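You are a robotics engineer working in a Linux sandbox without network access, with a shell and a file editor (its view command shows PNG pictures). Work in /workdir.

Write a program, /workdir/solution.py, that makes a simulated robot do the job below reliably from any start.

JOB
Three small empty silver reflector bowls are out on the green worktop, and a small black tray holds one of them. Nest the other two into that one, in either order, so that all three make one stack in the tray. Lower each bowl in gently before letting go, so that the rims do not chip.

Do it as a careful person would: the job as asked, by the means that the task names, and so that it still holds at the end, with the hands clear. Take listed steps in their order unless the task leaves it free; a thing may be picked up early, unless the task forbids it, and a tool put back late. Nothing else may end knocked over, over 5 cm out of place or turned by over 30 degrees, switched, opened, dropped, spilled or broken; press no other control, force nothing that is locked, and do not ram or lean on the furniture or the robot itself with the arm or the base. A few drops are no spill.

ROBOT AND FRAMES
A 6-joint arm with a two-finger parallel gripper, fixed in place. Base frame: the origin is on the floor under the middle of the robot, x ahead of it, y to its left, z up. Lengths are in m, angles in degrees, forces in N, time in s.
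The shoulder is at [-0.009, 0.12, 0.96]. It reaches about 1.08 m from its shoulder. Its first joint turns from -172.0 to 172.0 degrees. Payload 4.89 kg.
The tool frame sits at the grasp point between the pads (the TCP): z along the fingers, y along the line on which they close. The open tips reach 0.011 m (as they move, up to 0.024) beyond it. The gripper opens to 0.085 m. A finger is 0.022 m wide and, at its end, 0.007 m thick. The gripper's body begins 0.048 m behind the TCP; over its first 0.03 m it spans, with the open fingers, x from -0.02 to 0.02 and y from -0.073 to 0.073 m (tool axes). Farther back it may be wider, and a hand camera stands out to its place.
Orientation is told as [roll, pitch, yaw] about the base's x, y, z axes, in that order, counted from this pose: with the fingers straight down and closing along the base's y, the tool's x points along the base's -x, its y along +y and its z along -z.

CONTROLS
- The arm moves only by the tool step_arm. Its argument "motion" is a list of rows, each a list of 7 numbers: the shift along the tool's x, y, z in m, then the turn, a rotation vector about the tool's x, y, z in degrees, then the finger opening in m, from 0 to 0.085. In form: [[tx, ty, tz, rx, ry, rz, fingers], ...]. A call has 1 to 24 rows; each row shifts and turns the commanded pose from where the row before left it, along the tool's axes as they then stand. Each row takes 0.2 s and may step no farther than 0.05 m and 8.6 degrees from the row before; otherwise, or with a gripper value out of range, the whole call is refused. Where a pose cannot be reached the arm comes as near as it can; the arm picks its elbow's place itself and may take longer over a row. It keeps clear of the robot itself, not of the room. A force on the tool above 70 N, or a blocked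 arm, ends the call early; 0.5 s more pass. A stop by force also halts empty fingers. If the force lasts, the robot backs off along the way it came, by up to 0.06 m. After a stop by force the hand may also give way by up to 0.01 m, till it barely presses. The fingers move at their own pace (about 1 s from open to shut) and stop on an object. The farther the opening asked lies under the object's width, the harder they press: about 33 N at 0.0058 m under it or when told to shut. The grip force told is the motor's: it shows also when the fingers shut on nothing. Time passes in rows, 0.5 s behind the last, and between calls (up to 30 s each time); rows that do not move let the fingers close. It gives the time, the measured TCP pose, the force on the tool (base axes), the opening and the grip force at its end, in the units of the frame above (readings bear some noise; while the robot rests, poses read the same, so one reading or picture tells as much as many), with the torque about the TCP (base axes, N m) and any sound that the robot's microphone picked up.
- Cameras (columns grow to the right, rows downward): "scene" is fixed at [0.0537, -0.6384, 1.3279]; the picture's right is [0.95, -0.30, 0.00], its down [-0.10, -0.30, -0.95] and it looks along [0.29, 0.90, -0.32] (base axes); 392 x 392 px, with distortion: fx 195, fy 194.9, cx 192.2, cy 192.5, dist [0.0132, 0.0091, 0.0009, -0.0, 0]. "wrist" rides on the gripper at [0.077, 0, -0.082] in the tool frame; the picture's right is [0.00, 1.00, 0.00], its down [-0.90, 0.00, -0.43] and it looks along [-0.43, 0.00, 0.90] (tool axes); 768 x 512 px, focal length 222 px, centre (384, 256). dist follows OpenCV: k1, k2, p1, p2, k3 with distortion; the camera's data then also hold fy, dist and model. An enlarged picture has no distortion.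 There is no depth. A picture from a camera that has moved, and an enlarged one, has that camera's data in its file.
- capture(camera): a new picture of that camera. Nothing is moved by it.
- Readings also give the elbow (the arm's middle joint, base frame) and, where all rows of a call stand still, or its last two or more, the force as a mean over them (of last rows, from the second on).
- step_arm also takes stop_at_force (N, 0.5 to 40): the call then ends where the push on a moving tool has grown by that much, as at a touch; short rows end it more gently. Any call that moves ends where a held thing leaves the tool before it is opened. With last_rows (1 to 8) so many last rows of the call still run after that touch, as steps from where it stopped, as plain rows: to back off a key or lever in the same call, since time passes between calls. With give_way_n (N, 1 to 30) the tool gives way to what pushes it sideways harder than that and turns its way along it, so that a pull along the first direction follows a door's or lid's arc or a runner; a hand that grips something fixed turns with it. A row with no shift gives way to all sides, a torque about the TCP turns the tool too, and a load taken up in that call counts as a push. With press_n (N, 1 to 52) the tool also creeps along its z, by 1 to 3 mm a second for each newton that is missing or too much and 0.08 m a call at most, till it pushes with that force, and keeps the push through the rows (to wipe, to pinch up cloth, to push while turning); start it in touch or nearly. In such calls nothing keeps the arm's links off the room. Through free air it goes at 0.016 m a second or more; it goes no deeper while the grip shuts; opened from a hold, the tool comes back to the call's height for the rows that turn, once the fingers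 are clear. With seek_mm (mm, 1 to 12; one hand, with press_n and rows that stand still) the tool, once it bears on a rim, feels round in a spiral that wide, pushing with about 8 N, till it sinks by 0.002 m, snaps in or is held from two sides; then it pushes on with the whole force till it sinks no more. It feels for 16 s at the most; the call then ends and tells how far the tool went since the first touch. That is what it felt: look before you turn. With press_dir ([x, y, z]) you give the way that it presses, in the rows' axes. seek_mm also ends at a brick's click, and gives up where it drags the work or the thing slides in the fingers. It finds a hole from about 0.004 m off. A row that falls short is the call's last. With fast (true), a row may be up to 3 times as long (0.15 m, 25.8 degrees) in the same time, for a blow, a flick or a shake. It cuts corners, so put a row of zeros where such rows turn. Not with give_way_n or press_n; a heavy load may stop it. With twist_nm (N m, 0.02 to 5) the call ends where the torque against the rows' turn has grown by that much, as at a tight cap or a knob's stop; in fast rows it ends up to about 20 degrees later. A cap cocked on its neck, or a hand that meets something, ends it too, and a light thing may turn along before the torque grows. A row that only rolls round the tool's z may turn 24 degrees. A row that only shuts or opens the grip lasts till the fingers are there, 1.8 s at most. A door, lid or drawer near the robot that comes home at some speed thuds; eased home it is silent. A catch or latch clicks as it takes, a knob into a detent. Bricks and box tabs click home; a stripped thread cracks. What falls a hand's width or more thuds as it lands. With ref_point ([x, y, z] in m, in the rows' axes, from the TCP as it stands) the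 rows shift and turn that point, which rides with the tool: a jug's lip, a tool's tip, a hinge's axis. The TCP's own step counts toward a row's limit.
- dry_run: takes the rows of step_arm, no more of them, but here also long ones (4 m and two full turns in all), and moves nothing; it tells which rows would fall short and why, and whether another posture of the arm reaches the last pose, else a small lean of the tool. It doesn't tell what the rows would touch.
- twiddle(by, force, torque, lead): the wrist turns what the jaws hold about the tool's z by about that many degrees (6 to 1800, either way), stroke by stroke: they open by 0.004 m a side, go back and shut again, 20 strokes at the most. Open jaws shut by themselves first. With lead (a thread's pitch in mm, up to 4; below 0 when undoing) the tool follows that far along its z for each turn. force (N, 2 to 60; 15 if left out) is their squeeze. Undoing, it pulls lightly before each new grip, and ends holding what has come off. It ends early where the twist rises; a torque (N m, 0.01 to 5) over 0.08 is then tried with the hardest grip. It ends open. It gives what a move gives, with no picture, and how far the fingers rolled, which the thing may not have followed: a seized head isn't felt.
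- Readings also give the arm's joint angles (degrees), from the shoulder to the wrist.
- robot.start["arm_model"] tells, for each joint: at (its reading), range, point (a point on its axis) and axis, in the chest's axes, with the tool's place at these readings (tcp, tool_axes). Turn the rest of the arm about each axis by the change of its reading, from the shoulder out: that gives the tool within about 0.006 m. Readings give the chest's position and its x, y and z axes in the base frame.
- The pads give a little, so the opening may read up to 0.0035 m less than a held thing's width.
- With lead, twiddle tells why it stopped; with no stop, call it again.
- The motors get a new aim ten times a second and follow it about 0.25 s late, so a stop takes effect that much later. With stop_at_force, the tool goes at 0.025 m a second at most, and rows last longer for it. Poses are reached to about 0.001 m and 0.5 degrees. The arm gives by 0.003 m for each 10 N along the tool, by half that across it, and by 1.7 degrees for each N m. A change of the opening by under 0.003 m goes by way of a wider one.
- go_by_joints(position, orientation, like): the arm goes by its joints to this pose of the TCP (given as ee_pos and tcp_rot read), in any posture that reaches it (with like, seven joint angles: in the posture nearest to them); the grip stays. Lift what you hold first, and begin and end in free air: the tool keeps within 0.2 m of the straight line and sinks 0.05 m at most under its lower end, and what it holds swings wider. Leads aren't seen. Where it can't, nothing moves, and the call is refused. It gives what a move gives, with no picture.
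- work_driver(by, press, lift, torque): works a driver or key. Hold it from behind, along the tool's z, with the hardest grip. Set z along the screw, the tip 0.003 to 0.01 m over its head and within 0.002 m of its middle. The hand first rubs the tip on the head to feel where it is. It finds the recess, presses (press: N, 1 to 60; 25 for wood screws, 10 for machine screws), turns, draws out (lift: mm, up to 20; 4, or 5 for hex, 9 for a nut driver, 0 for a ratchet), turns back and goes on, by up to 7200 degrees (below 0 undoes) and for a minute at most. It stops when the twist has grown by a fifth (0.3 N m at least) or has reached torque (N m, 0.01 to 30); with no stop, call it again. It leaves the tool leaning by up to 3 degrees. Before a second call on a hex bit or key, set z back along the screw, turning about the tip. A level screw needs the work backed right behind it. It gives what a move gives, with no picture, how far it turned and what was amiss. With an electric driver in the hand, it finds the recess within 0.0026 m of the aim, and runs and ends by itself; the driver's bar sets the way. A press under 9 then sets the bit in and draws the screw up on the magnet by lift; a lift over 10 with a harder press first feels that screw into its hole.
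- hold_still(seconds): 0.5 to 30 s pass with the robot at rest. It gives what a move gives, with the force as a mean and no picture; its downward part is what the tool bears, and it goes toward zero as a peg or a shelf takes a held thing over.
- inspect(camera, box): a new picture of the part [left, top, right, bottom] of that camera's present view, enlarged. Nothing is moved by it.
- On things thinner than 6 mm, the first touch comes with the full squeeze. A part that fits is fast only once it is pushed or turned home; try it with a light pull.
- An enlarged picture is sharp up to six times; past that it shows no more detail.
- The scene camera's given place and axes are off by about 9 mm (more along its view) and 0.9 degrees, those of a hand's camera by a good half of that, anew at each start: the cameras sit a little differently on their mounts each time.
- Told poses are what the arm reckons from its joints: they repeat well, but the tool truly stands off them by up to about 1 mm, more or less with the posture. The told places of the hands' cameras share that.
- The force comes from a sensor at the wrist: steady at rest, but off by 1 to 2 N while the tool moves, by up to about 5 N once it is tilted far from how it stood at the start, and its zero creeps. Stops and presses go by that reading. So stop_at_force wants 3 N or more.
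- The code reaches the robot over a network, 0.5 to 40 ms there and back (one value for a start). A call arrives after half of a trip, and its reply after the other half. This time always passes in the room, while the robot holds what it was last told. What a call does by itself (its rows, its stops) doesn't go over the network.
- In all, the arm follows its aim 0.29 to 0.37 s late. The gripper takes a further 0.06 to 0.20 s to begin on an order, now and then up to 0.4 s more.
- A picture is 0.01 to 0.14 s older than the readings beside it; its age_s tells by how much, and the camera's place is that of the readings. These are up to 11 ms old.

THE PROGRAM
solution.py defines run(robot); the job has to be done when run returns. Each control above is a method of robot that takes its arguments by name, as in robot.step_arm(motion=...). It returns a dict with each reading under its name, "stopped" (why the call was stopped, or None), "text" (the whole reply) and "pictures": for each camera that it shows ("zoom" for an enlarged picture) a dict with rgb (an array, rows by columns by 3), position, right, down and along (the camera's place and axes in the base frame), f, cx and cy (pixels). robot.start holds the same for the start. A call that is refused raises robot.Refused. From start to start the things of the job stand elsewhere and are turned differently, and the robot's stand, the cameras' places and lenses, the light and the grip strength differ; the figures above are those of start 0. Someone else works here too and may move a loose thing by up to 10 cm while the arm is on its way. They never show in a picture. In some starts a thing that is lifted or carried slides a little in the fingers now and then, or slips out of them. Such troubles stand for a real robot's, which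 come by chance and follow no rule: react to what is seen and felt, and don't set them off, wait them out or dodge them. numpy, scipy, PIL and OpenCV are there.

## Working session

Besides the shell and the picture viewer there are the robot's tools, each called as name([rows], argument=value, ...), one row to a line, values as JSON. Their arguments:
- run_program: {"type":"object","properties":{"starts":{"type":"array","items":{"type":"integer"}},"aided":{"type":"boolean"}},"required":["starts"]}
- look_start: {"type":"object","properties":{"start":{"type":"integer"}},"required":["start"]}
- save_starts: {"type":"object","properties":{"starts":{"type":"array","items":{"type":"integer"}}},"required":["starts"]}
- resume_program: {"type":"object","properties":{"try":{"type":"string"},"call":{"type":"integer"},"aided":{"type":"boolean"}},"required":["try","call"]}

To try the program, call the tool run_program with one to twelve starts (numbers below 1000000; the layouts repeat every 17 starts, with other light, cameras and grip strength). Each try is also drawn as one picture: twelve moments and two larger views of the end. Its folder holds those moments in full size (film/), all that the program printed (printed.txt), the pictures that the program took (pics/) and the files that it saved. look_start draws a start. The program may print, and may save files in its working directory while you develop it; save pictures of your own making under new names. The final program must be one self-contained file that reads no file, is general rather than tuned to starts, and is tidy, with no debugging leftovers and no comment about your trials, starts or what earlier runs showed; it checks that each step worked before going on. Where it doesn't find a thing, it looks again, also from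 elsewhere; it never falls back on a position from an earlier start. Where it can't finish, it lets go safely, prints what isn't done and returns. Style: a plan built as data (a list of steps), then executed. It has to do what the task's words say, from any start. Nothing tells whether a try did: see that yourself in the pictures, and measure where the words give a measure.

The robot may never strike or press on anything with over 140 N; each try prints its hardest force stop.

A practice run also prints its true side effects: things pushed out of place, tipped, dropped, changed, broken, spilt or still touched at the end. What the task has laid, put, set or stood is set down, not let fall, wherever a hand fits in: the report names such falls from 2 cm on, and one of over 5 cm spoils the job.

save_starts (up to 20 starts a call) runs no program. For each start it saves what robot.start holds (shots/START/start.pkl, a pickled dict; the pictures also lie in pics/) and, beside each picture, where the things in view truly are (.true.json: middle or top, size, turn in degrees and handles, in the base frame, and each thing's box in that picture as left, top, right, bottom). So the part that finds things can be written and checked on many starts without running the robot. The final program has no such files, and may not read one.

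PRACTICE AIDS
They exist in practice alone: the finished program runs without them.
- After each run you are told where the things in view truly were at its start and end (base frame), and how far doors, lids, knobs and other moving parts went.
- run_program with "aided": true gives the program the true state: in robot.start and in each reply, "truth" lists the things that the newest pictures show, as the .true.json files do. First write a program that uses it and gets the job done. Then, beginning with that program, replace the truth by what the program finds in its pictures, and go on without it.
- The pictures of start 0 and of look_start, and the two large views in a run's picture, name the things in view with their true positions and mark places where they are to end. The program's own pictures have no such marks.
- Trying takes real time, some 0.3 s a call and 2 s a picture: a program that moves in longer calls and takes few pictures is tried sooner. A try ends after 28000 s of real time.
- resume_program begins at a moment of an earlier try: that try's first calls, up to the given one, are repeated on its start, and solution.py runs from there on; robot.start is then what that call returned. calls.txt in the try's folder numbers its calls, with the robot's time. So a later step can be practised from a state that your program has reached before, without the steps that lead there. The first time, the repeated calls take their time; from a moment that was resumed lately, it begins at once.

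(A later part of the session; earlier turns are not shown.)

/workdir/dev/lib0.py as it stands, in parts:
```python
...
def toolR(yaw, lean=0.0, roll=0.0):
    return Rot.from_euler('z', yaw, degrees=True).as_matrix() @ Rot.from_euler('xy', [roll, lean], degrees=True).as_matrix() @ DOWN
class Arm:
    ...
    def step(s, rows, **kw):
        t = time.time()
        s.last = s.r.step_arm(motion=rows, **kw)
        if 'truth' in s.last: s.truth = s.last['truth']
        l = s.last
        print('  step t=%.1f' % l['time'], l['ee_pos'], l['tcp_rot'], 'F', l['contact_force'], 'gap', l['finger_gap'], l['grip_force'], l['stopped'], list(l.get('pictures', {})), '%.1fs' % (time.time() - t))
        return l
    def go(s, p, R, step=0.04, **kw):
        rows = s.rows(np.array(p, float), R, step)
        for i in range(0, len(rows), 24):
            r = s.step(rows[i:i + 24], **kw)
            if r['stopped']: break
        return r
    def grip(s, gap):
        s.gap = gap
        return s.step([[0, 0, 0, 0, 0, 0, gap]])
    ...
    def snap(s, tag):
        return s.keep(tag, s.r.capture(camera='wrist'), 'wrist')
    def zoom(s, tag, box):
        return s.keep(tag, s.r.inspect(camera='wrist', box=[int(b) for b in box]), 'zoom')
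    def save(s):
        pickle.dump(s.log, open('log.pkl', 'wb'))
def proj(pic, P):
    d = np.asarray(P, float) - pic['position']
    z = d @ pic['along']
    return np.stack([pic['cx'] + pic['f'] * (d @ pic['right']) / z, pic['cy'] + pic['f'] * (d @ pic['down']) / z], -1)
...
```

View /workdir/dev/m.png

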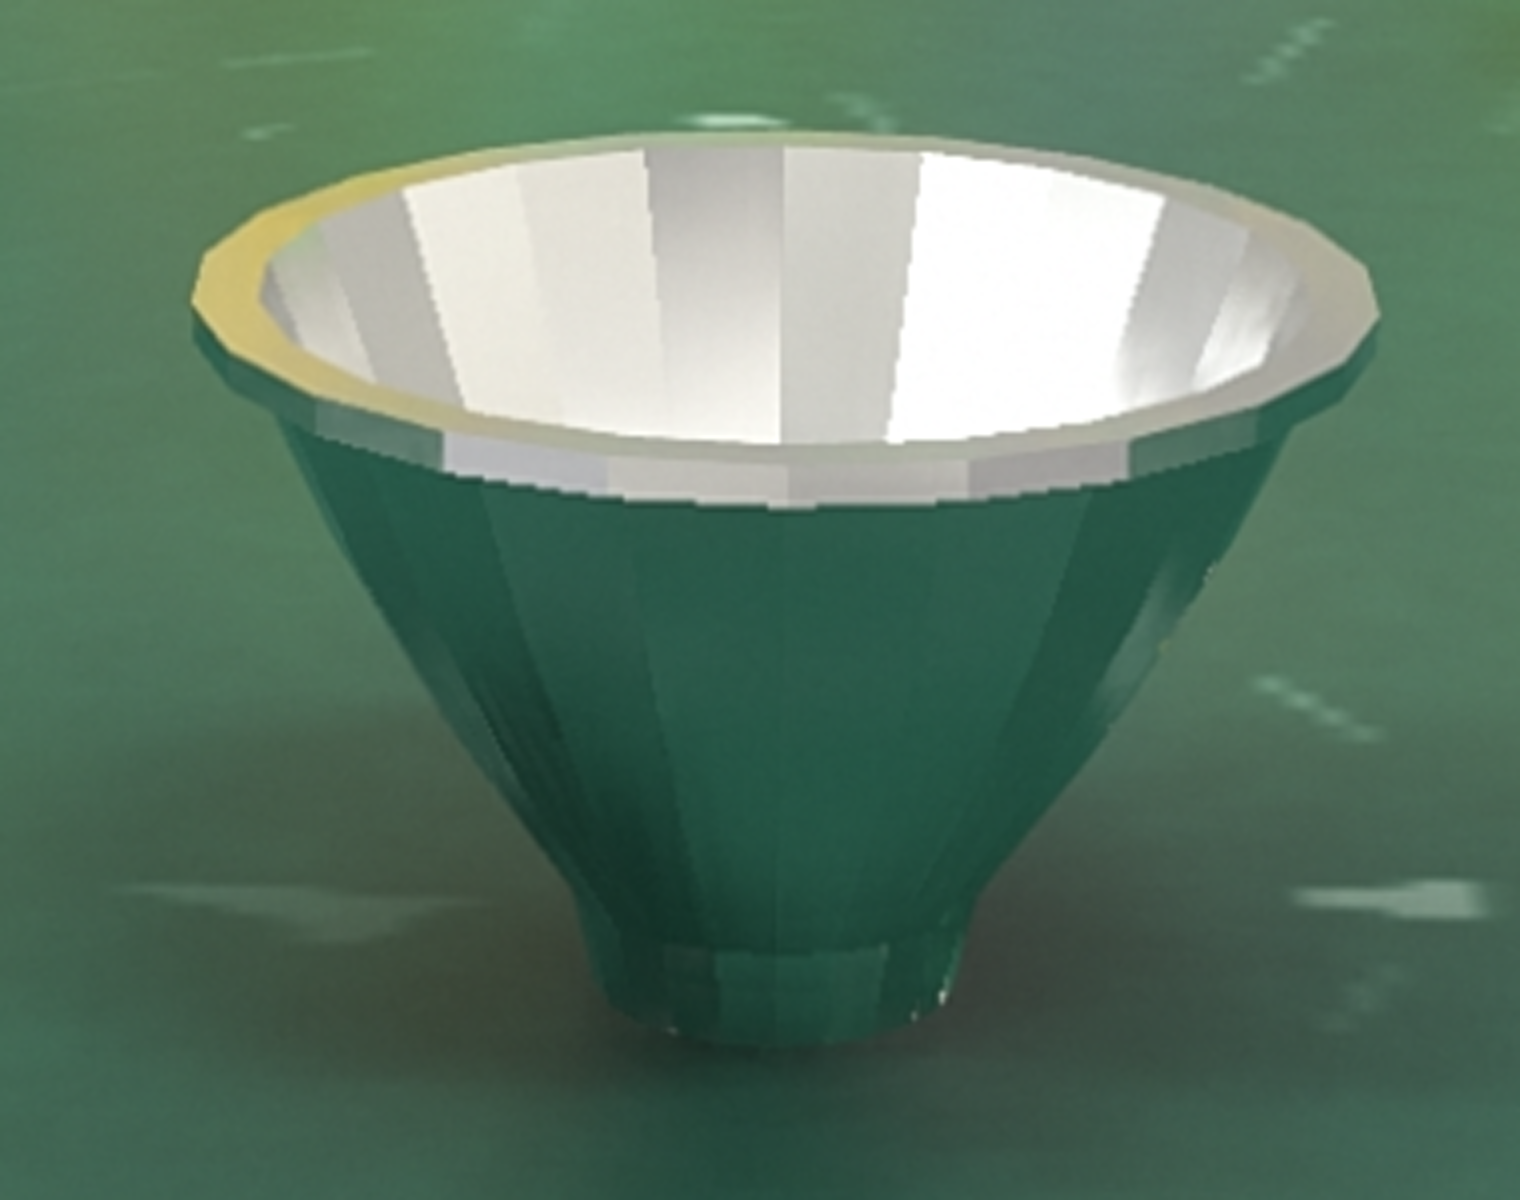

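```bash
cd /workdir; cat dev/lib0.py > solution.py; cat >> solution.py <<'EOF'
def run(robot):
    a = Arm(robot)
    R = toolR(45)
    a.go([0.58, 0.58, 0.95], R)
    bowls = [np.array([0.527, 0.622, 0.786]), np.array([0.687, 0.665, 0.786])]; tray = np.array([0.721, 0.58, 0.79])
    def z(tag, P, rad=0.04):
        pic = a.snap(tag)
        c = proj(pic, P); h = rad * pic['f'] / ((P - pic['position']) @ pic['along'])
        a.zoom(tag + 'z', [c[0] - h, c[1] - h, c[0] + h, c[1] + h])
        print(tag, [(t['centre'], t['tilt']) for t in a.log[-2]['truth'] if t['name'] == 'reflector'])
    for gap in (0.046, 0.056):
        a.gap = gap
        a.go([0.62, 0.52, 0.80], R)
        a.go([0.62, 0.52, 0.786], R)
        a.step([[0, 0, 0, 0, 0, 0, a.gap]]); a.step([[0, 0, 0, 0, 0, 0, a.gap]])
        r = a.step([[0, 0, 0.0005, 0, 0, 0, a.gap]] * 24, stop_at_force=3)
        print(r['text'])
        r = robot.hold_still(seconds=0.5); print('touch', gap, r['ee_pos'], r['contact_force'])
        a.go([0.62, 0.52, 0.84], R)
    for i, b in enumerate(bowls):
        a.gap = 0.056
        a.go(b + [0, 0, 0.07], R)
        a.go(b + [0, 0, 0.03], R)
        a.go(b + [0, 0, 0.0219 - 0.004], R)
        a.go(b + [0, 0, 0.0219 - 0.004], R)
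        z('pre', b)
        r = a.grip(0.042); print(r['text'])
        z('grip', b)
        a.go(b + [0, 0, 0.07], R)
        z('lift', b + [0, 0, 0.052])
        a.go(tray + [0, 0, 0.07], R)
        a.go(tray + [0, 0, 0.055], R)
        z('over', tray + [0, 0, 0.02], 0.05)
        a.go(tray + [0, 0, 0.032 + 0.005 * i], R)
        z('low', tray + [0, 0, 0.01])
        for k in range(2):
            r = a.step([[0, 0, 0.0005, 0, 0, 0, a.gap]] * 24, stop_at_force=3)
            if r['stopped']: break
        print(r['text'])
        r = robot.hold_still(seconds=0.5); print('touch', r['ee_pos'], r['contact_force'])
        z('seat', tray + [0, 0, 0.01])
        r = a.grip(0.056); print(r['text'])
        z('open', tray + [0, 0, 0.01])
        a.go(tray + [0, 0, 0.08], R)
        z('after', tray + [0, 0, 0.01])
    a.go(tray + [-0.10, -0.10, 0.04], toolR(45, -20)); z('side2', tray)
    a.save()
EOF
```

```text
(no output)
```

run_program(starts=[14], aided=true)

```text
start 14: the program ran to its end; ended at 60 s after 76 calls; force stops 0; side effects: none; picture: runs/004_start14/film.png
truly, at the start (base frame, m): reflector middle [0.527, 0.622, 0.773], turned 102.0 degrees; reflector middle [0.721, 0.58, 0.777], turned -45.0 degrees; reflector middle [0.687, 0.665, 0.773], turned 5.0 degrees; bit box middle [0.721, 0.58, 0.771], turned -45.0 degrees
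truly, at the end (base frame, m): reflector middle [0.72, 0.58, 0.784], turned 98.0 degrees; reflector middle [0.72, 0.58, 0.777], turned -45.0 degrees; reflector middle [0.72, 0.58, 0.791], turned 5.0 degrees; bit box middle [0.721, 0.58, 0.771], turned -45.0 degrees; green-ringed torch plug slider middle [0.839, 0.68, 0.766], slid to 0.0 (shut 0.0, open 0.016); torch plug slider middle [0.764, 0.748, 0.766], slid to 0.0 (shut 0.0, open 0.016); yellow-ringed torch plug slider middle [0.902, 0.614, 0.789], slid to 0.0 (shut 0.0, open 0.016); green-ringed torch middle [0.884, 0.721, 0.783], turned -47.0 degrees; unscrewed torch middle [0.806, 0.792, 0.783], turned -44.0 degrees; yellow-ringed torch middle [0.944, 0.661, 0.783], turned 138.0 degrees; unscrewed torch middle [0.746, 0.852, 0.783], turned -49.0 degrees; wiping cloth middle [1.041, 0.525, 0.761], its own corners [[0.945, 0.522, 0.761], [1.04, 0.439, 0.763], [1.13, 0.525, 0.764], [1.036, 0.609, 0.762]], 100% lying open; unscrewed torch middle [0.686, 0.912, 0.783], turned -41.0 degrees; lens ring middle [0.942, 0.776, 0.791], turned -47.0 degrees
truly, parts that move: yellow-ringed torch plug slider slides from 0 (shut) to 16 (open) mm: 0 at the start, 0 to 0 on the way, 0 at the end; torch plug slider slides from 0 (shut) to 16 (open) mm: 0 at the start, 0 to 0 on the way, 0 at the end; green-ringed torch plug slider slides from 0 (shut) to 16 (open) mm: 0 at the start, 0 to 0 on the way, 0 at the end
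4], 0), ([0.721, 0.579, 0.777], 0), ([0.685, 0.664, 0.826], 0)]
  step t=49.2 [0.7222, 0.5801, 0.8599] [0.0, -0.5, 45.3] F [0.4, -0.6, 0.1] gap 0.046 8.5 None [] 2.1s
  step t=50.0 [0.7207, 0.5799, 0.8461] [-0.1, 0.1, 45.0] F [0.4, -0.2, 0.7] gap 0.046 8.2 None [] 1.5s
over [([0.721, 0.58, 0.784], 0), ([0.721, 0.579, 0.777], 0), ([0.72, 0.58, 0.815], 0)]
  step t=51.0 [0.7207, 0.58, 0.8262] [-0.1, 0.1, 44.8] F [0.4, -0.4, 0.5] gap 0.046 7.8 None [] 1.4s
low [([0.721, 0.58, 0.784], 0), ([0.721, 0.579, 0.777], 0), ([0.72, 0.58, 0.796], 0)]
  step t=54.8 [0.721, 0.5799, 0.8206] [0.4, 0.2, 44.8] F [0.2, 0.4, 0.7] gap 0.046 8.3 stopped in row 16: the force on the tool changed by as much as was asked; the commanded pose now lies on the row's line, as far along as the tool got [] 4.4s
time: 54.8
ee_pos: [0.721, 0.5799, 0.8206]
tcp_rot: [0.4, 0.2, 44.8]
contact_force: [0.2, 0.4, 0.7]
wrist_torque: [-0.03, 0.02, 0.02]
finger_gap: 0.046
grip_force: 8.3
joint angles: [32.4, 65.1, 0.0, 36.1, 100.9, 89.7, -12.4]
elbow: [0.3821, 0.2121, 1.139]
joints allow a turn about the tool's z of: [180.0, -160.0]
chest position: [0.0, -0.0, 0.9599]
chest axes: [[1.0, 0.0, 0.0], [0.0, 1.0, 0.0], [0.0, 0.0, 1.0]]
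stopped in row 16: the force on the tool changed by as much as was asked; the commanded pose now lies on the row's line, as far along as the tool got
touch [0.7211, 0.5799, 0.8207] [0.3, 0.2, 0.3]
seat [([0.72, 0.58, 0.784], 0), ([0.72, 0.58, 0.777], 0), ([0.721, 0.58, 0.79], 1)]
  step t=57.0 [0.7211, 0.5799, 0.8207] [0.4, 0.2, 44.8] F [0.8, 0.0, 0.4] gap 0.0569 0.1 None [] 1.4s
time: 57.0
ee_pos: [0.7211, 0.5799, 0.8207]
tcp_rot: [0.4, 0.2, 44.8]
contact_force: [0.8, 0.0, 0.4]
mean force: [0.38, -0.05, 0.37]
wrist_torque: [0.0, 0.12, 0.03]
finger_gap: 0.0569
grip_force: 0.1
joint angles: [32.4, 65.1, 0.0, 36.1, 100.9, 89.7, -12.4]
elbow: [0.3821, 0.2121, 1.139]
joints allow a turn about the tool's z of: [180.0, -160.0]
chest position: [0.0, -0.0, 0.9599]
chest axes: [[1.0, 0.0, 0.0], [0.0, 1.0, 0.0], [0.0, 0.0, 1.0]]
open [([0.72, 0.58, 0.784], 0), ([0.72, 0.58, 0.777], 0), ([0.72, 0.58, 0.791], 1)]
  step t=58.2 [0.7207, 0.5802, 0.87] [-0.2, -0.1, 45.3] F [1.1, -0.2, -0.2] gap 0.0569 0.1 None [] 0.9s
after [([0.72, 0.58, 0.784], 0), ([0.72, 0.58, 0.777], 0), ([0.72, 0.58, 0.791], 1)]
  step t=59.7 [0.6206, 0.4802, 0.8299] [0.2, -20.0, 44.8] F [-0.4, -0.1, 0.8] gap 0.0569 0.1 None [] 1.8s
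side2 [([0.72, 0.58, 0.784], 0), ([0.72, 0.58, 0.777], 0), ([0.72, 0.58, 0.791], 1)]
```

```bash
cd /workdir; d=$(ls -d runs/* | tail -1); echo $d; grep -v -E "^(joint|elbow|chest|tcp_rot|time|wrist_torque)" $d/printed.txt | cut -c1-220
```

```text
runs/004_start14
  step t=2.4 [0.5796, 0.5803, 0.9499] [-0.1, -0.1, 44.8] F [0.7, -0.3, 0.0] gap 0.085 0.0 None [] 2.0s
  step t=4.1 [0.6202, 0.5199, 0.7997] [0.1, 0.1, 45.3] F [0.5, -0.6, 0.4] gap 0.0464 0.1 None [] 1.4s
  step t=4.9 [0.6194, 0.5203, 0.7865] [0.0, 0.0, 44.8] F [0.6, -0.3, 0.7] gap 0.0464 0.1 None [] 0.8s
  step t=5.8 [0.6194, 0.5203, 0.7866] [0.0, 0.0, 44.8] F [1.0, -0.5, 0.6] gap 0.0464 0.1 None [] 0.7s
  step t=6.7 [0.6194, 0.5203, 0.7866] [0.0, 0.0, 44.8] F [0.6, -0.1, 0.8] gap 0.0464 0.0 None [] 1.3s
  step t=9.8 [0.6193, 0.5204, 0.7814] [0.0, 0.0, 44.8] F [0.8, 0.0, 1.5] gap 0.0464 0.0 stopped in row 13: the force on the tool changed by as much as was asked; the commanded pose now lies on the row's line, as far alon
ee_pos: [0.6193, 0.5204, 0.7814]
contact_force: [0.8, 0.0, 1.5]
finger_gap: 0.0464
grip_force: 0.0
stopped in row 13: the force on the tool changed by as much as was asked; the commanded pose now lies on the row's line, as far along as the tool got
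touch 0.046 [0.6193, 0.5204, 0.7814] [0.6, 0.0, 1.3]
  step t=11.9 [0.6202, 0.52, 0.8396] [0.0, 0.1, 45.3] F [0.2, -0.5, 0.7] gap 0.0464 0.0 None [] 1.5s
  step t=13.4 [0.6204, 0.5199, 0.7999] [0.0, 0.1, 44.8] F [0.8, 0.5, 0.3] gap 0.0566 0.0 None [] 0.9s
  step t=14.3 [0.6205, 0.5199, 0.7862] [0.0, 0.1, 44.8] F [0.6, 0.1, 1.4] gap 0.0566 0.0 None [] 0.6s
  step t=15.2 [0.6206, 0.5198, 0.7861] [0.0, 0.1, 44.8] F [0.0, -0.2, 1.6] gap 0.0566 0.2 None [] 0.7s
  step t=16.0 [0.6206, 0.5199, 0.7861] [0.0, 0.1, 44.8] F [0.2, 0.0, 1.0] gap 0.0566 0.2 None [] 0.6s
  step t=20.3 [0.6204, 0.5203, 0.7795] [0.0, 0.1, 44.8] F [0.8, -0.4, 0.6] gap 0.0566 0.1 stopped in row 19: the force on the tool changed by as much as was asked; the commanded pose now lies on the row's line, as far al
ee_pos: [0.6204, 0.5203, 0.7795]
contact_force: [0.8, -0.4, 0.6]
finger_gap: 0.0566
grip_force: 0.1
stopped in row 19: the force on the tool changed by as much as was asked; the commanded pose now lies on the row's line, as far along as the tool got
touch 0.056 [0.6205, 0.5204, 0.7795] [0.3, -0.2, 0.2]
  step t=22.4 [0.6198, 0.5195, 0.8396] [0.1, -0.5, 45.3] F [1.0, 0.3, 0.0] gap 0.0566 0.0 None [] 1.3s
  step t=24.0 [0.5265, 0.6222, 0.8559] [-0.1, 0.0, 44.8] F [-0.1, -0.4, -0.4] gap 0.0566 0.0 None [] 1.3s
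  step t=24.9 [0.5277, 0.6218, 0.8158] [0.0, 0.1, 45.2] F [0.5, -0.4, 0.9] gap 0.0566 0.0 None [] 0.7s
  step t=25.7 [0.5264, 0.6213, 0.8038] [0.0, 0.3, 45.2] F [0.7, 0.2, 1.2] gap 0.0566 0.0 None [] 0.6s
  step t=26.6 [0.527, 0.6223, 0.804] [0.1, -0.3, 44.7] F [0.6, -0.4, -0.3] gap 0.0566 0.1 None [] 0.6s
pre [([0.527, 0.622, 0.773], 0), ([0.721, 0.58, 0.777], 0), ([0.687, 0.665, 0.773], 0)]
  step t=28.6 [0.527, 0.6223, 0.804] [0.1, -0.3, 44.7] F [0.6, -0.4, -0.2] gap 0.0452 6.9 None [] 1.7s
ee_pos: [0.527, 0.6223, 0.804]
contact_force: [0.6, -0.4, -0.2]
mean force: [0.53, -0.36, 0.13]
finger_gap: 0.0452
grip_force: 6.9
grip [([0.526, 0.622, 0.773], 0), ([0.721, 0.58, 0.777], 0), ([0.687, 0.665, 0.773], 0)]
  step t=29.7 [0.5272, 0.6224, 0.856] [0.0, 0.2, 45.2] F [0.7, -0.1, 0.0] gap 0.0452 6.6 None [] 1.2s
lift [([0.526, 0.622, 0.825], 1), ([0.721, 0.58, 0.777], 0), ([0.687, 0.665, 0.773], 0)]
  step t=31.5 [0.7201, 0.5792, 0.86] [-0.2, -0.1, 44.7] F [0.5, -0.6, 0.9] gap 0.0452 5.4 None [] 2.1s
  step t=32.3 [0.7219, 0.5801, 0.846] [0.2, -0.1, 45.3] F [0.8, -0.7, 0.7] gap 0.0452 6.0 None [] 1.0s
over [([0.721, 0.579, 0.815], 0), ([0.721, 0.58, 0.777], 0), ([0.687, 0.665, 0.773], 0)]
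  step t=33.3 [0.7207, 0.5807, 0.8216] [-0.2, 0.0, 44.8] F [0.5, -0.3, 0.4] gap 0.0452 5.8 None [] 1.2s
low [([0.72, 0.58, 0.791], 1), ([0.721, 0.58, 0.777], 0), ([0.687, 0.665, 0.773], 0)]
  step t=37.7 [0.7213, 0.5802, 0.8151] [-0.1, 0.1, 44.8] F [0.2, 0.0, 0.9] gap 0.0452 6.2 stopped in row 19: the force on the tool changed by as much as was asked; the commanded pose now lies on the row's line, as far al
ee_pos: [0.7213, 0.5802, 0.8151]
contact_force: [0.2, 0.0, 0.9]
finger_gap: 0.0452
grip_force: 6.2
stopped in row 19: the force on the tool changed by as much as was asked; the commanded pose now lies on the row's line, as far along as the tool got
touch [0.7213, 0.5802, 0.8151] [-0.3, 0.1, 0.6]
seat [([0.721, 0.579, 0.784], 1), ([0.721, 0.579, 0.777], 0), ([0.687, 0.665, 0.773], 0)]
  step t=40.1 [0.7214, 0.5802, 0.8151] [-0.1, 0.1, 44.8] F [0.1, 0.2, 0.5] gap 0.0562 0.0 None [] 1.6s
ee_pos: [0.7214, 0.5802, 0.8151]
contact_force: [0.1, 0.2, 0.5]
mean force: [0.06, 0.2, 0.58]
finger_gap: 0.0562
grip_force: 0.0
open [([0.721, 0.58, 0.784], 0), ([0.721, 0.579, 0.777], 0), ([0.687, 0.665, 0.773], 0)]
  step t=41.2 [0.7199, 0.58, 0.8698] [-0.1, 0.0, 44.8] F [0.4, -0.7, -0.4] gap 0.0562 0.0 None [] 0.8s
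after [([0.721, 0.58, 0.784], 0), ([0.721, 0.579, 0.777], 0), ([0.687, 0.665, 0.773], 0)]
  step t=42.6 [0.687, 0.665, 0.8555] [-0.2, 0.0, 45.3] F [1.0, -0.2, 0.5] gap 0.0562 0.0 None [] 1.0s
  step t=43.4 [0.6871, 0.6651, 0.8171] [0.4, 0.2, 44.8] F [0.7, -0.9, 0.8] gap 0.0562 0.0 None [] 0.7s
  step t=44.3 [0.6868, 0.6652, 0.8035] [-0.1, 0.0, 45.3] F [0.0, -1.0, 1.0] gap 0.0562 0.2 None [] 1.4s
  step t=45.2 [0.6879, 0.6647, 0.8032] [-0.1, 0.0, 44.8] F [0.5, -0.8, 0.7] gap 0.0562 0.0 None [] 0.8s
pre [([0.721, 0.58, 0.784], 0), ([0.721, 0.579, 0.777], 0), ([0.687, 0.665, 0.773], 0)]
  step t=46.5 [0.6879, 0.6647, 0.8032] [-0.1, 0.0, 44.8] F [0.4, -0.8, 0.8] gap 0.046 7.9 None [] 1.2s
ee_pos: [0.6879, 0.6647, 0.8032]
contact_force: [0.4, -0.8, 0.8]
mean force: [0.02, -0.68, 0.86]
finger_gap: 0.046
grip_force: 7.9
grip [([0.721, 0.58, 0.784], 0), ([0.721, 0.579, 0.777], 0), ([0.687, 0.665, 0.773], 0)]
  step t=47.7 [0.6854, 0.6646, 0.8558] [-0.1, 0.1, 44.8] F [1.0, -0.7, -0.1] gap 0.046 8.3 None [] 1.4s
lift [([0.721, 0.58, 0.784], 0), ([0.721, 0.579, 0.777], 0), ([0.685, 0.664, 0.826], 0)]
  step t=49.2 [0.7222, 0.5801, 0.8599] [0.0, -0.5, 45.3] F [0.4, -0.6, 0.1] gap 0.046 8.5 None [] 2.1s
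  step t=50.0 [0.7207, 0.5799, 0.8461] [-0.1, 0.1, 45.0] F [0.4, -0.2, 0.7] gap 0.046 8.2 None [] 1.5s
over [([0.721, 0.58, 0.784], 0), ([0.721, 0.579, 0.777], 0), ([0.72, 0.58, 0.815], 0)]
  step t=51.0 [0.7207, 0.58, 0.8262] [-0.1, 0.1, 44.8] F [0.4, -0.4, 0.5] gap 0.046 7.8 None [] 1.4s
low [([0.721, 0.58, 0.784], 0), ([0.721, 0.579, 0.777], 0), ([0.72, 0.58, 0.796], 0)]
  step t=54.8 [0.721, 0.5799, 0.8206] [0.4, 0.2, 44.8] F [0.2, 0.4, 0.7] gap 0.046 8.3 stopped in row 16: the force on the tool changed by as much as was asked; the commanded pose now lies on the row's line, as far along
ee_pos: [0.721, 0.5799, 0.8206]
contact_force: [0.2, 0.4, 0.7]
finger_gap: 0.046
grip_force: 8.3
stopped in row 16: the force on the tool changed by as much as was asked; the commanded pose now lies on the row's line, as far along as the tool got
touch [0.7211, 0.5799, 0.8207] [0.3, 0.2, 0.3]
seat [([0.72, 0.58, 0.784], 0), ([0.72, 0.58, 0.777], 0), ([0.721, 0.58, 0.79], 1)]
  step t=57.0 [0.7211, 0.5799, 0.8207] [0.4, 0.2, 44.8] F [0.8, 0.0, 0.4] gap 0.0569 0.1 None [] 1.4s
ee_pos: [0.7211, 0.5799, 0.8207]
contact_force: [0.8, 0.0, 0.4]
mean force: [0.38, -0.05, 0.37]
finger_gap: 0.0569
grip_force: 0.1
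open [([0.72, 0.58, 0.784], 0), ([0.72, 0.58, 0.777], 0), ([0.72, 0.58, 0.791], 1)]
  step t=58.2 [0.7207, 0.5802, 0.87] [-0.2, -0.1, 45.3] F [1.1, -0.2, -0.2] gap 0.0569 0.1 None [] 0.9s
after [([0.72, 0.58, 0.784], 0), ([0.72, 0.58, 0.777], 0), ([0.72, 0.58, 0.791], 1)]
  step t=59.7 [0.6206, 0.4802, 0.8299] [0.2, -20.0, 44.8] F [-0.4, -0.1, 0.8] gap 0.0569 0.1 None [] 1.8s
side2 [([0.72, 0.58, 0.784], 0), ([0.72, 0.58, 0.777], 0), ([0.72, 0.58, 0.791], 1)]
```

```bash
cd /workdir; cat > dev/mont.py <<'EOF'
import pickle, sys, numpy as np, cv2
L=pickle.load(open(sys.argv[1],'rb'))
idx=[int(x) for x in sys.argv[2].split(',')] if len(sys.argv)>2 else None
if idx is None:
    print([(i,e['tag']) for i,e in enumerate(L)]); sys.exit()
cols=int(sys.argv[3]) if len(sys.argv)>3 else 2
w=1536//cols; h=w*2//3
rows=(len(idx)+cols-1)//cols
M=np.zeros((rows*h,cols*w,3),np.uint8)
for k,i in enumerate(idx):
    im=cv2.resize(L[i]['pic']['rgb'],(w,h),interpolation=cv2.INTER_AREA).copy()
    cv2.putText(im,f"{i} {L[i]['tag']}",(5,20),0,0.6,(255,0,255),2)
    M[k//cols*h:(k//cols+1)*h,k%cols*w:(k%cols+1)*w]=im
cv2.imwrite('dev/m.png',M[...,::-1])
EOF
python3 dev/mont.py runs/004_start14/log.pkl; python3 dev/mont.py runs/004_start14/log.pkl 3,5,7,9,11,15,23,31,33 3
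```

```text
[(0, 'pre'), (1, 'prez'), (2, 'grip'), (3, 'gripz'), (4, 'lift'), (5, 'liftz'), (6, 'over'), (7, 'overz'), (8, 'low'), (9, 'lowz'), (10, 'seat'), (11, 'seatz'), (12, 'open'), (13, 'openz'), (14, 'after'), (15, 'afterz'), (16, 'pre'), (17, 'prez'), (18, 'grip'), (19, 'gripz'), (20, 'lift'), (21, 'liftz'), (22, 'over'), (23, 'overz'), (24, 'low'), (25, 'lowz'), (26, 'seat'), (27, 'seatz'), (28, 'open'), (29, 'openz'), (30, 'after'), (31, 'afterz'), (32, 'side2'), (33, 'side2z')]
```

View /workdir/dev/m.png

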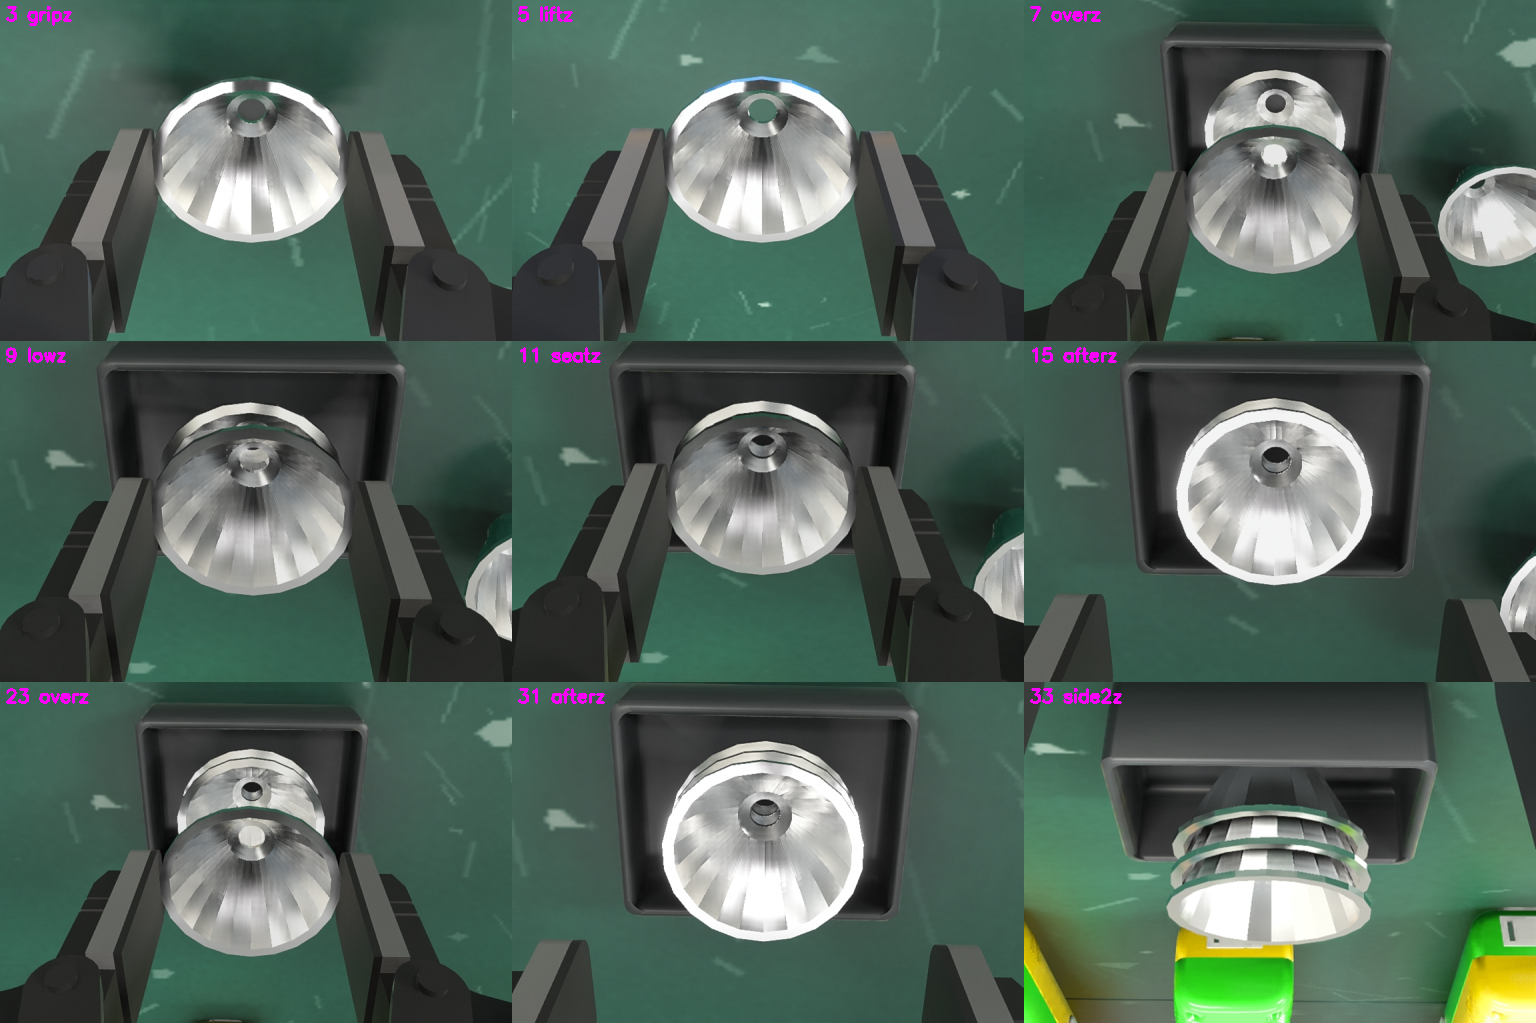

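```bash
cd /workdir; cat > dev/lib1.py <<'EOF'
import pickle, time
import numpy as np, cv2
from scipy.spatial.transform import Rotation as Rot
np.set_printoptions(precision=4, suppress=True, linewidth=200)
DOWN = np.diag([-1.0, 1.0, -1.0])
UP = np.array([0, 0, 1.0])
def rpy2R(rpy): return Rot.from_euler('xyz', rpy, degrees=True).as_matrix() @ DOWN
def toolR(yaw, lean=0.0, roll=0.0):
    return Rot.from_euler('z', yaw, degrees=True).as_matrix() @ Rot.from_euler('xy', [roll, -lean], degrees=True).as_matrix() @ DOWN
def tip_reach(gap):
    return 0.0107 - 0.0434 + np.sqrt(0.0571**2 - (0.0371 - (0.085 - gap) / 2)**2)
class Kin:
    def __init__(s, start):
        m = start['arm_model']
        s.idx = [i for i, a in enumerate(m['axis']) if np.linalg.norm(a) > 0.5]
        o = np.array(start['chest position']); 
        s.at = np.radians(m['at'])[s.idx]; s.range = np.radians(m['range'])[s.idx]
        s.point = np.array(m['point'])[s.idx] + o; s.axis = np.array(m['axis'])[s.idx]
        s.tcp = np.array(m['tcp']) + o; s.axes = np.array(m['tool_axes']).T
    def fk(s, q):
        R, t, P, A = np.eye(3), np.zeros(3), [], []
        for p, a, d in zip(s.point, s.axis, q - s.at):
            P.append(R @ p + t); A.append(R @ a)
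            Rj = cv2.Rodrigues(a * d)[0]
            t = t + R @ (p - Rj @ p); R = R @ Rj
        return R @ s.tcp + t, R @ s.axes, np.array(P), np.array(A)
    def ik(s, pos, rot):
        q = s.at.copy()
        for _ in range(60):
            p, R, P, A = s.fk(q)
            e = np.r_[pos - p, 0.3 * cv2.Rodrigues(rot @ R.T)[0].ravel()]
            if np.linalg.norm(e) < 3e-4: return q
            J = np.r_[np.cross(A, p - P).T, 0.3 * A.T]
            dq = np.linalg.solve(J.T @ J + 1e-4 * np.eye(6), J.T @ e)
            q = np.clip(q + dq * min(1, 0.4 / np.abs(dq).max()), s.range[:, 0] + np.radians([5, 5, 16, 5, 5, 5]), s.range[:, 1] - np.radians(5))
        return None
    def bearing(s, p): return np.degrees(np.arctan2(p[1] - s.point[0][1], p[0] - s.point[0][0]))
class Arm:
    def __init__(s, robot):
        s.r = robot; s.last = robot.start; s.gap = 0.085; s.log = []; s.truth = robot.start.get('truth')
        s.cp, s.cR = s.p, s.R; s.kin = Kin(robot.start); s.verbose = True
    @property
    def p(s): return np.array(s.last['ee_pos'], float)
    @property
    def R(s): return rpy2R(s.last['tcp_rot'])
    def rows(s, p, R, step=0.04, turn=8.0):
        p0, R0 = s.cp, s.cR
        rv = Rot.from_matrix(R0.T @ R).as_rotvec()
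        n = int(max(1, np.ceil(np.linalg.norm(p - p0) / step), np.ceil(np.degrees(np.linalg.norm(rv)) / turn)))
        out = []
        for i in range(n):
            Ri = R0 @ Rot.from_rotvec(rv * i / n).as_matrix()
            out.append([*map(float, Ri.T @ (p - p0) / n), *map(float, np.degrees(rv) / n), s.gap])
        return out
    def step(s, rows, **kw):
        s.last = l = s.r.step_arm(motion=rows, **kw)
        for r in rows:
            s.cp = s.cp + s.cR @ r[:3]; s.cR = s.cR @ Rot.from_rotvec(r[3:6], degrees=True).as_matrix()
        err = (s.p - s.cp) * 1000; aerr = Rot.from_matrix(s.R @ s.cR.T).as_rotvec(degrees=True)
        if l['stopped']: s.cp, s.cR = s.p, s.R
        if 'truth' in l: s.truth = l['truth']
        extra = {k: v for k, v in l.items() if 'sound' in k or 'hear' in k}
        if s.verbose: print('  t=%.1f' % l['time'], l['ee_pos'], 'err', err.round(1), aerr.round(1), 'F', l['contact_force'], 'gap', l['finger_gap'], l['grip_force'], l['stopped'], extra)
        return l
    def go(s, p, R, step=0.04, **kw):
        rows = s.rows(np.array(p, float), R, step)
        for i in range(0, len(rows), 24):
            r = s.step(rows[i:i + 24], **kw)
            if r['stopped']: break
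        return r
    def grip(s, gap):
        s.gap = gap
        return s.step([[0, 0, 0, 0, 0, 0, gap]])
    def keep(s, tag, reply, cam):
        pic = dict(reply['pictures'][cam])
        if 'truth' in reply: s.truth = reply['truth']
        s.log.append(dict(tag=tag, pic=pic, ee_pos=s.last['ee_pos'], tcp_rot=s.last['tcp_rot'], gap=s.last['finger_gap'], truth=reply.get('truth')))
        return pic
    def snap(s, tag):
        return s.keep(tag, s.r.capture(camera='wrist'), 'wrist')
    def zoom(s, tag, P, rad=0.04):
        c = s.R.T @ (np.asarray(P) - s.p) - [0.077, 0, -0.082]
        z = c @ [-0.43, 0, 0.903]; u = 384 + 222.2 * c[1] / z; v = 256 + 222.2 * (c @ [-0.903, 0, -0.43]) / z
        h = rad * 222.2 / z
        box = [max(0, u - h), max(0, v - h), min(768, u + h), min(512, v + h)]
        return s.keep(tag, s.r.inspect(camera='wrist', box=[int(b) for b in box]), 'zoom')
    def bowls(s): return [(np.array(t['centre']), t['tilt']) for t in s.truth if t['name'] == 'reflector']
    def save(s):
        pickle.dump(s.log, open('log.pkl', 'wb'))
def proj(pic, P):
    d = np.asarray(P, float) - pic['position']
    z = d @ pic['along']
    return np.stack([pic['cx'] + pic['f'] * (d @ pic['right']) / z, pic['cy'] + pic['f'] * (d @ pic['down']) / z], -1)
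EOF
cat dev/lib1.py > solution.py; cat >> solution.py <<'EOF'
def run(robot):
    a = Arm(robot)
    try: job(a)
    finally: a.save()
def job(a):
    k = a.kin
    seen = []
    for b in (28, 58):
        a.go([0.06 + 0.74 * np.cos(np.radians(b)), 0.74 * np.sin(np.radians(b)), 1.03], toolR(b, 10))
        a.snap('survey')
        for c, t in a.bowls():
            if all(np.linalg.norm(c - o) > 0.03 for o in seen): seen.append(c)
    print('SEEN', seen)
    tray = [c for c in seen if c[2] > 0.775][0] + 0.013 * UP
    def near(p):
        c, t = min(a.bowls(), key=lambda b: np.linalg.norm(b[0] + 0.013 * UP - p))
        return c + 0.013 * UP, t
    def show(tag):
        print('TRUTH', tag, [((a.R.T @ (c - a.p) * 1000).round(1).tolist(), t) if np.linalg.norm(c - a.p) < 0.045 else (c.tolist(), t) for c, t in a.bowls()])
    b = k.bearing(tray)
    for dy, lean, roll, d, side in ((0, 0, 0, 0.05, 0), (-60, 15, 0, 0.06, 0.0), (60, 15, 0, 0.06, 0.0), (0, 25, 0, 0.05, 0), (0, 10, 20, 0.12, 0)):
        R = toolR(b + dy, lean, roll)
        p = tray - R @ [-0.01, 0, d + 0.02]
        if k.ik(p, R) is None: print('unreachable', dy, lean); continue
        a.go(p, R); a.snap('calw'); a.zoom('cal', tray); show('cal')
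    n = 0
    for rim in [c + 0.013 * UP for c in seen if c[2] < 0.775]:
      for attempt in range(3):
        for _ in range(3):
            for lean in (0, 8, 15, 22, 30):
                R = toolR(k.bearing(rim), lean)
                if k.ik(rim - R[:, 2] * 0.017 + 0.05 * UP, R) is not None: break
            print('LEAN', lean)
            a.gap = 0.062
            a.go(rim - R[:, 2] * 0.017 + 0.05 * UP, R); a.snap('hoverw'); a.zoom('hover', rim); show('hover')
            new, t = near(rim); moved = np.linalg.norm(new - rim) > 0.004; rim = new
            if not moved: break
            print('MOVED')
        if t > 20: print('TIPPED'); break
        hold = np.array([0, 0, tip_reach(0.046) - 0.0045])
        a.go(rim - R @ hold, R, step=0.02); a.zoom('pre', rim); show('pre')
        if np.linalg.norm(near(rim)[0] - rim) > 0.004:
            print('MOVED late'); a.go(a.cp + 0.05 * UP, R); continue
        a.grip(0.039)
        r = a.go(a.cp + 0.045 * UP, R, step=0.015); a.zoom('lift', a.p + a.R @ hold); show('lift')
        R2 = toolR(k.bearing(tray), lean)
        top = tray + 0.0067 * n * UP
        if not r['stopped']:
            r = a.go(top + 0.034 * UP - R2 @ hold, R2, step=0.02); a.zoom('over', top + 0.015 * UP, 0.05); show('over')
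        if r['stopped'] or a.last['finger_gap'] < 0.042:
            print('LOST', r['text']); a.r.hold_still(seconds=1); a.snap('lostw'); show('lost'); rim = near(a.p - 0.06 * UP)[0]
            a.grip(0.062); a.go(a.cp + 0.03 * UP, a.cR)
            continue
        new = [c for c, t in a.bowls() if abs(c[2] - 0.777) < 0.0015]
        if new and np.linalg.norm(new[0][:2] - tray[:2]) > 0.003:
            print('TRAY MOVED'); tray = new[0] + 0.013 * UP; top = tray + 0.0067 * n * UP
            a.go(top + 0.034 * UP - R2 @ hold, R2, step=0.02)
        r = a.go(top + 0.014 * UP - R2 @ hold, R2, step=0.004, stop_at_force=3); a.zoom('low', top + 0.01 * UP); show('low')
        if not r['stopped']: r = a.go(top + 0.003 * UP - R2 @ hold, R2, step=0.0005, stop_at_force=3)
        a.zoom('seat', top + 0.007 * UP); show('seat')
        a.grip(0.056)
        a.go(a.cp + 0.05 * UP, R2, step=0.02); a.zoom('after', top + 0.007 * UP); show('after')
        n += 1
        break
EOF
```

```text
(no output)
```

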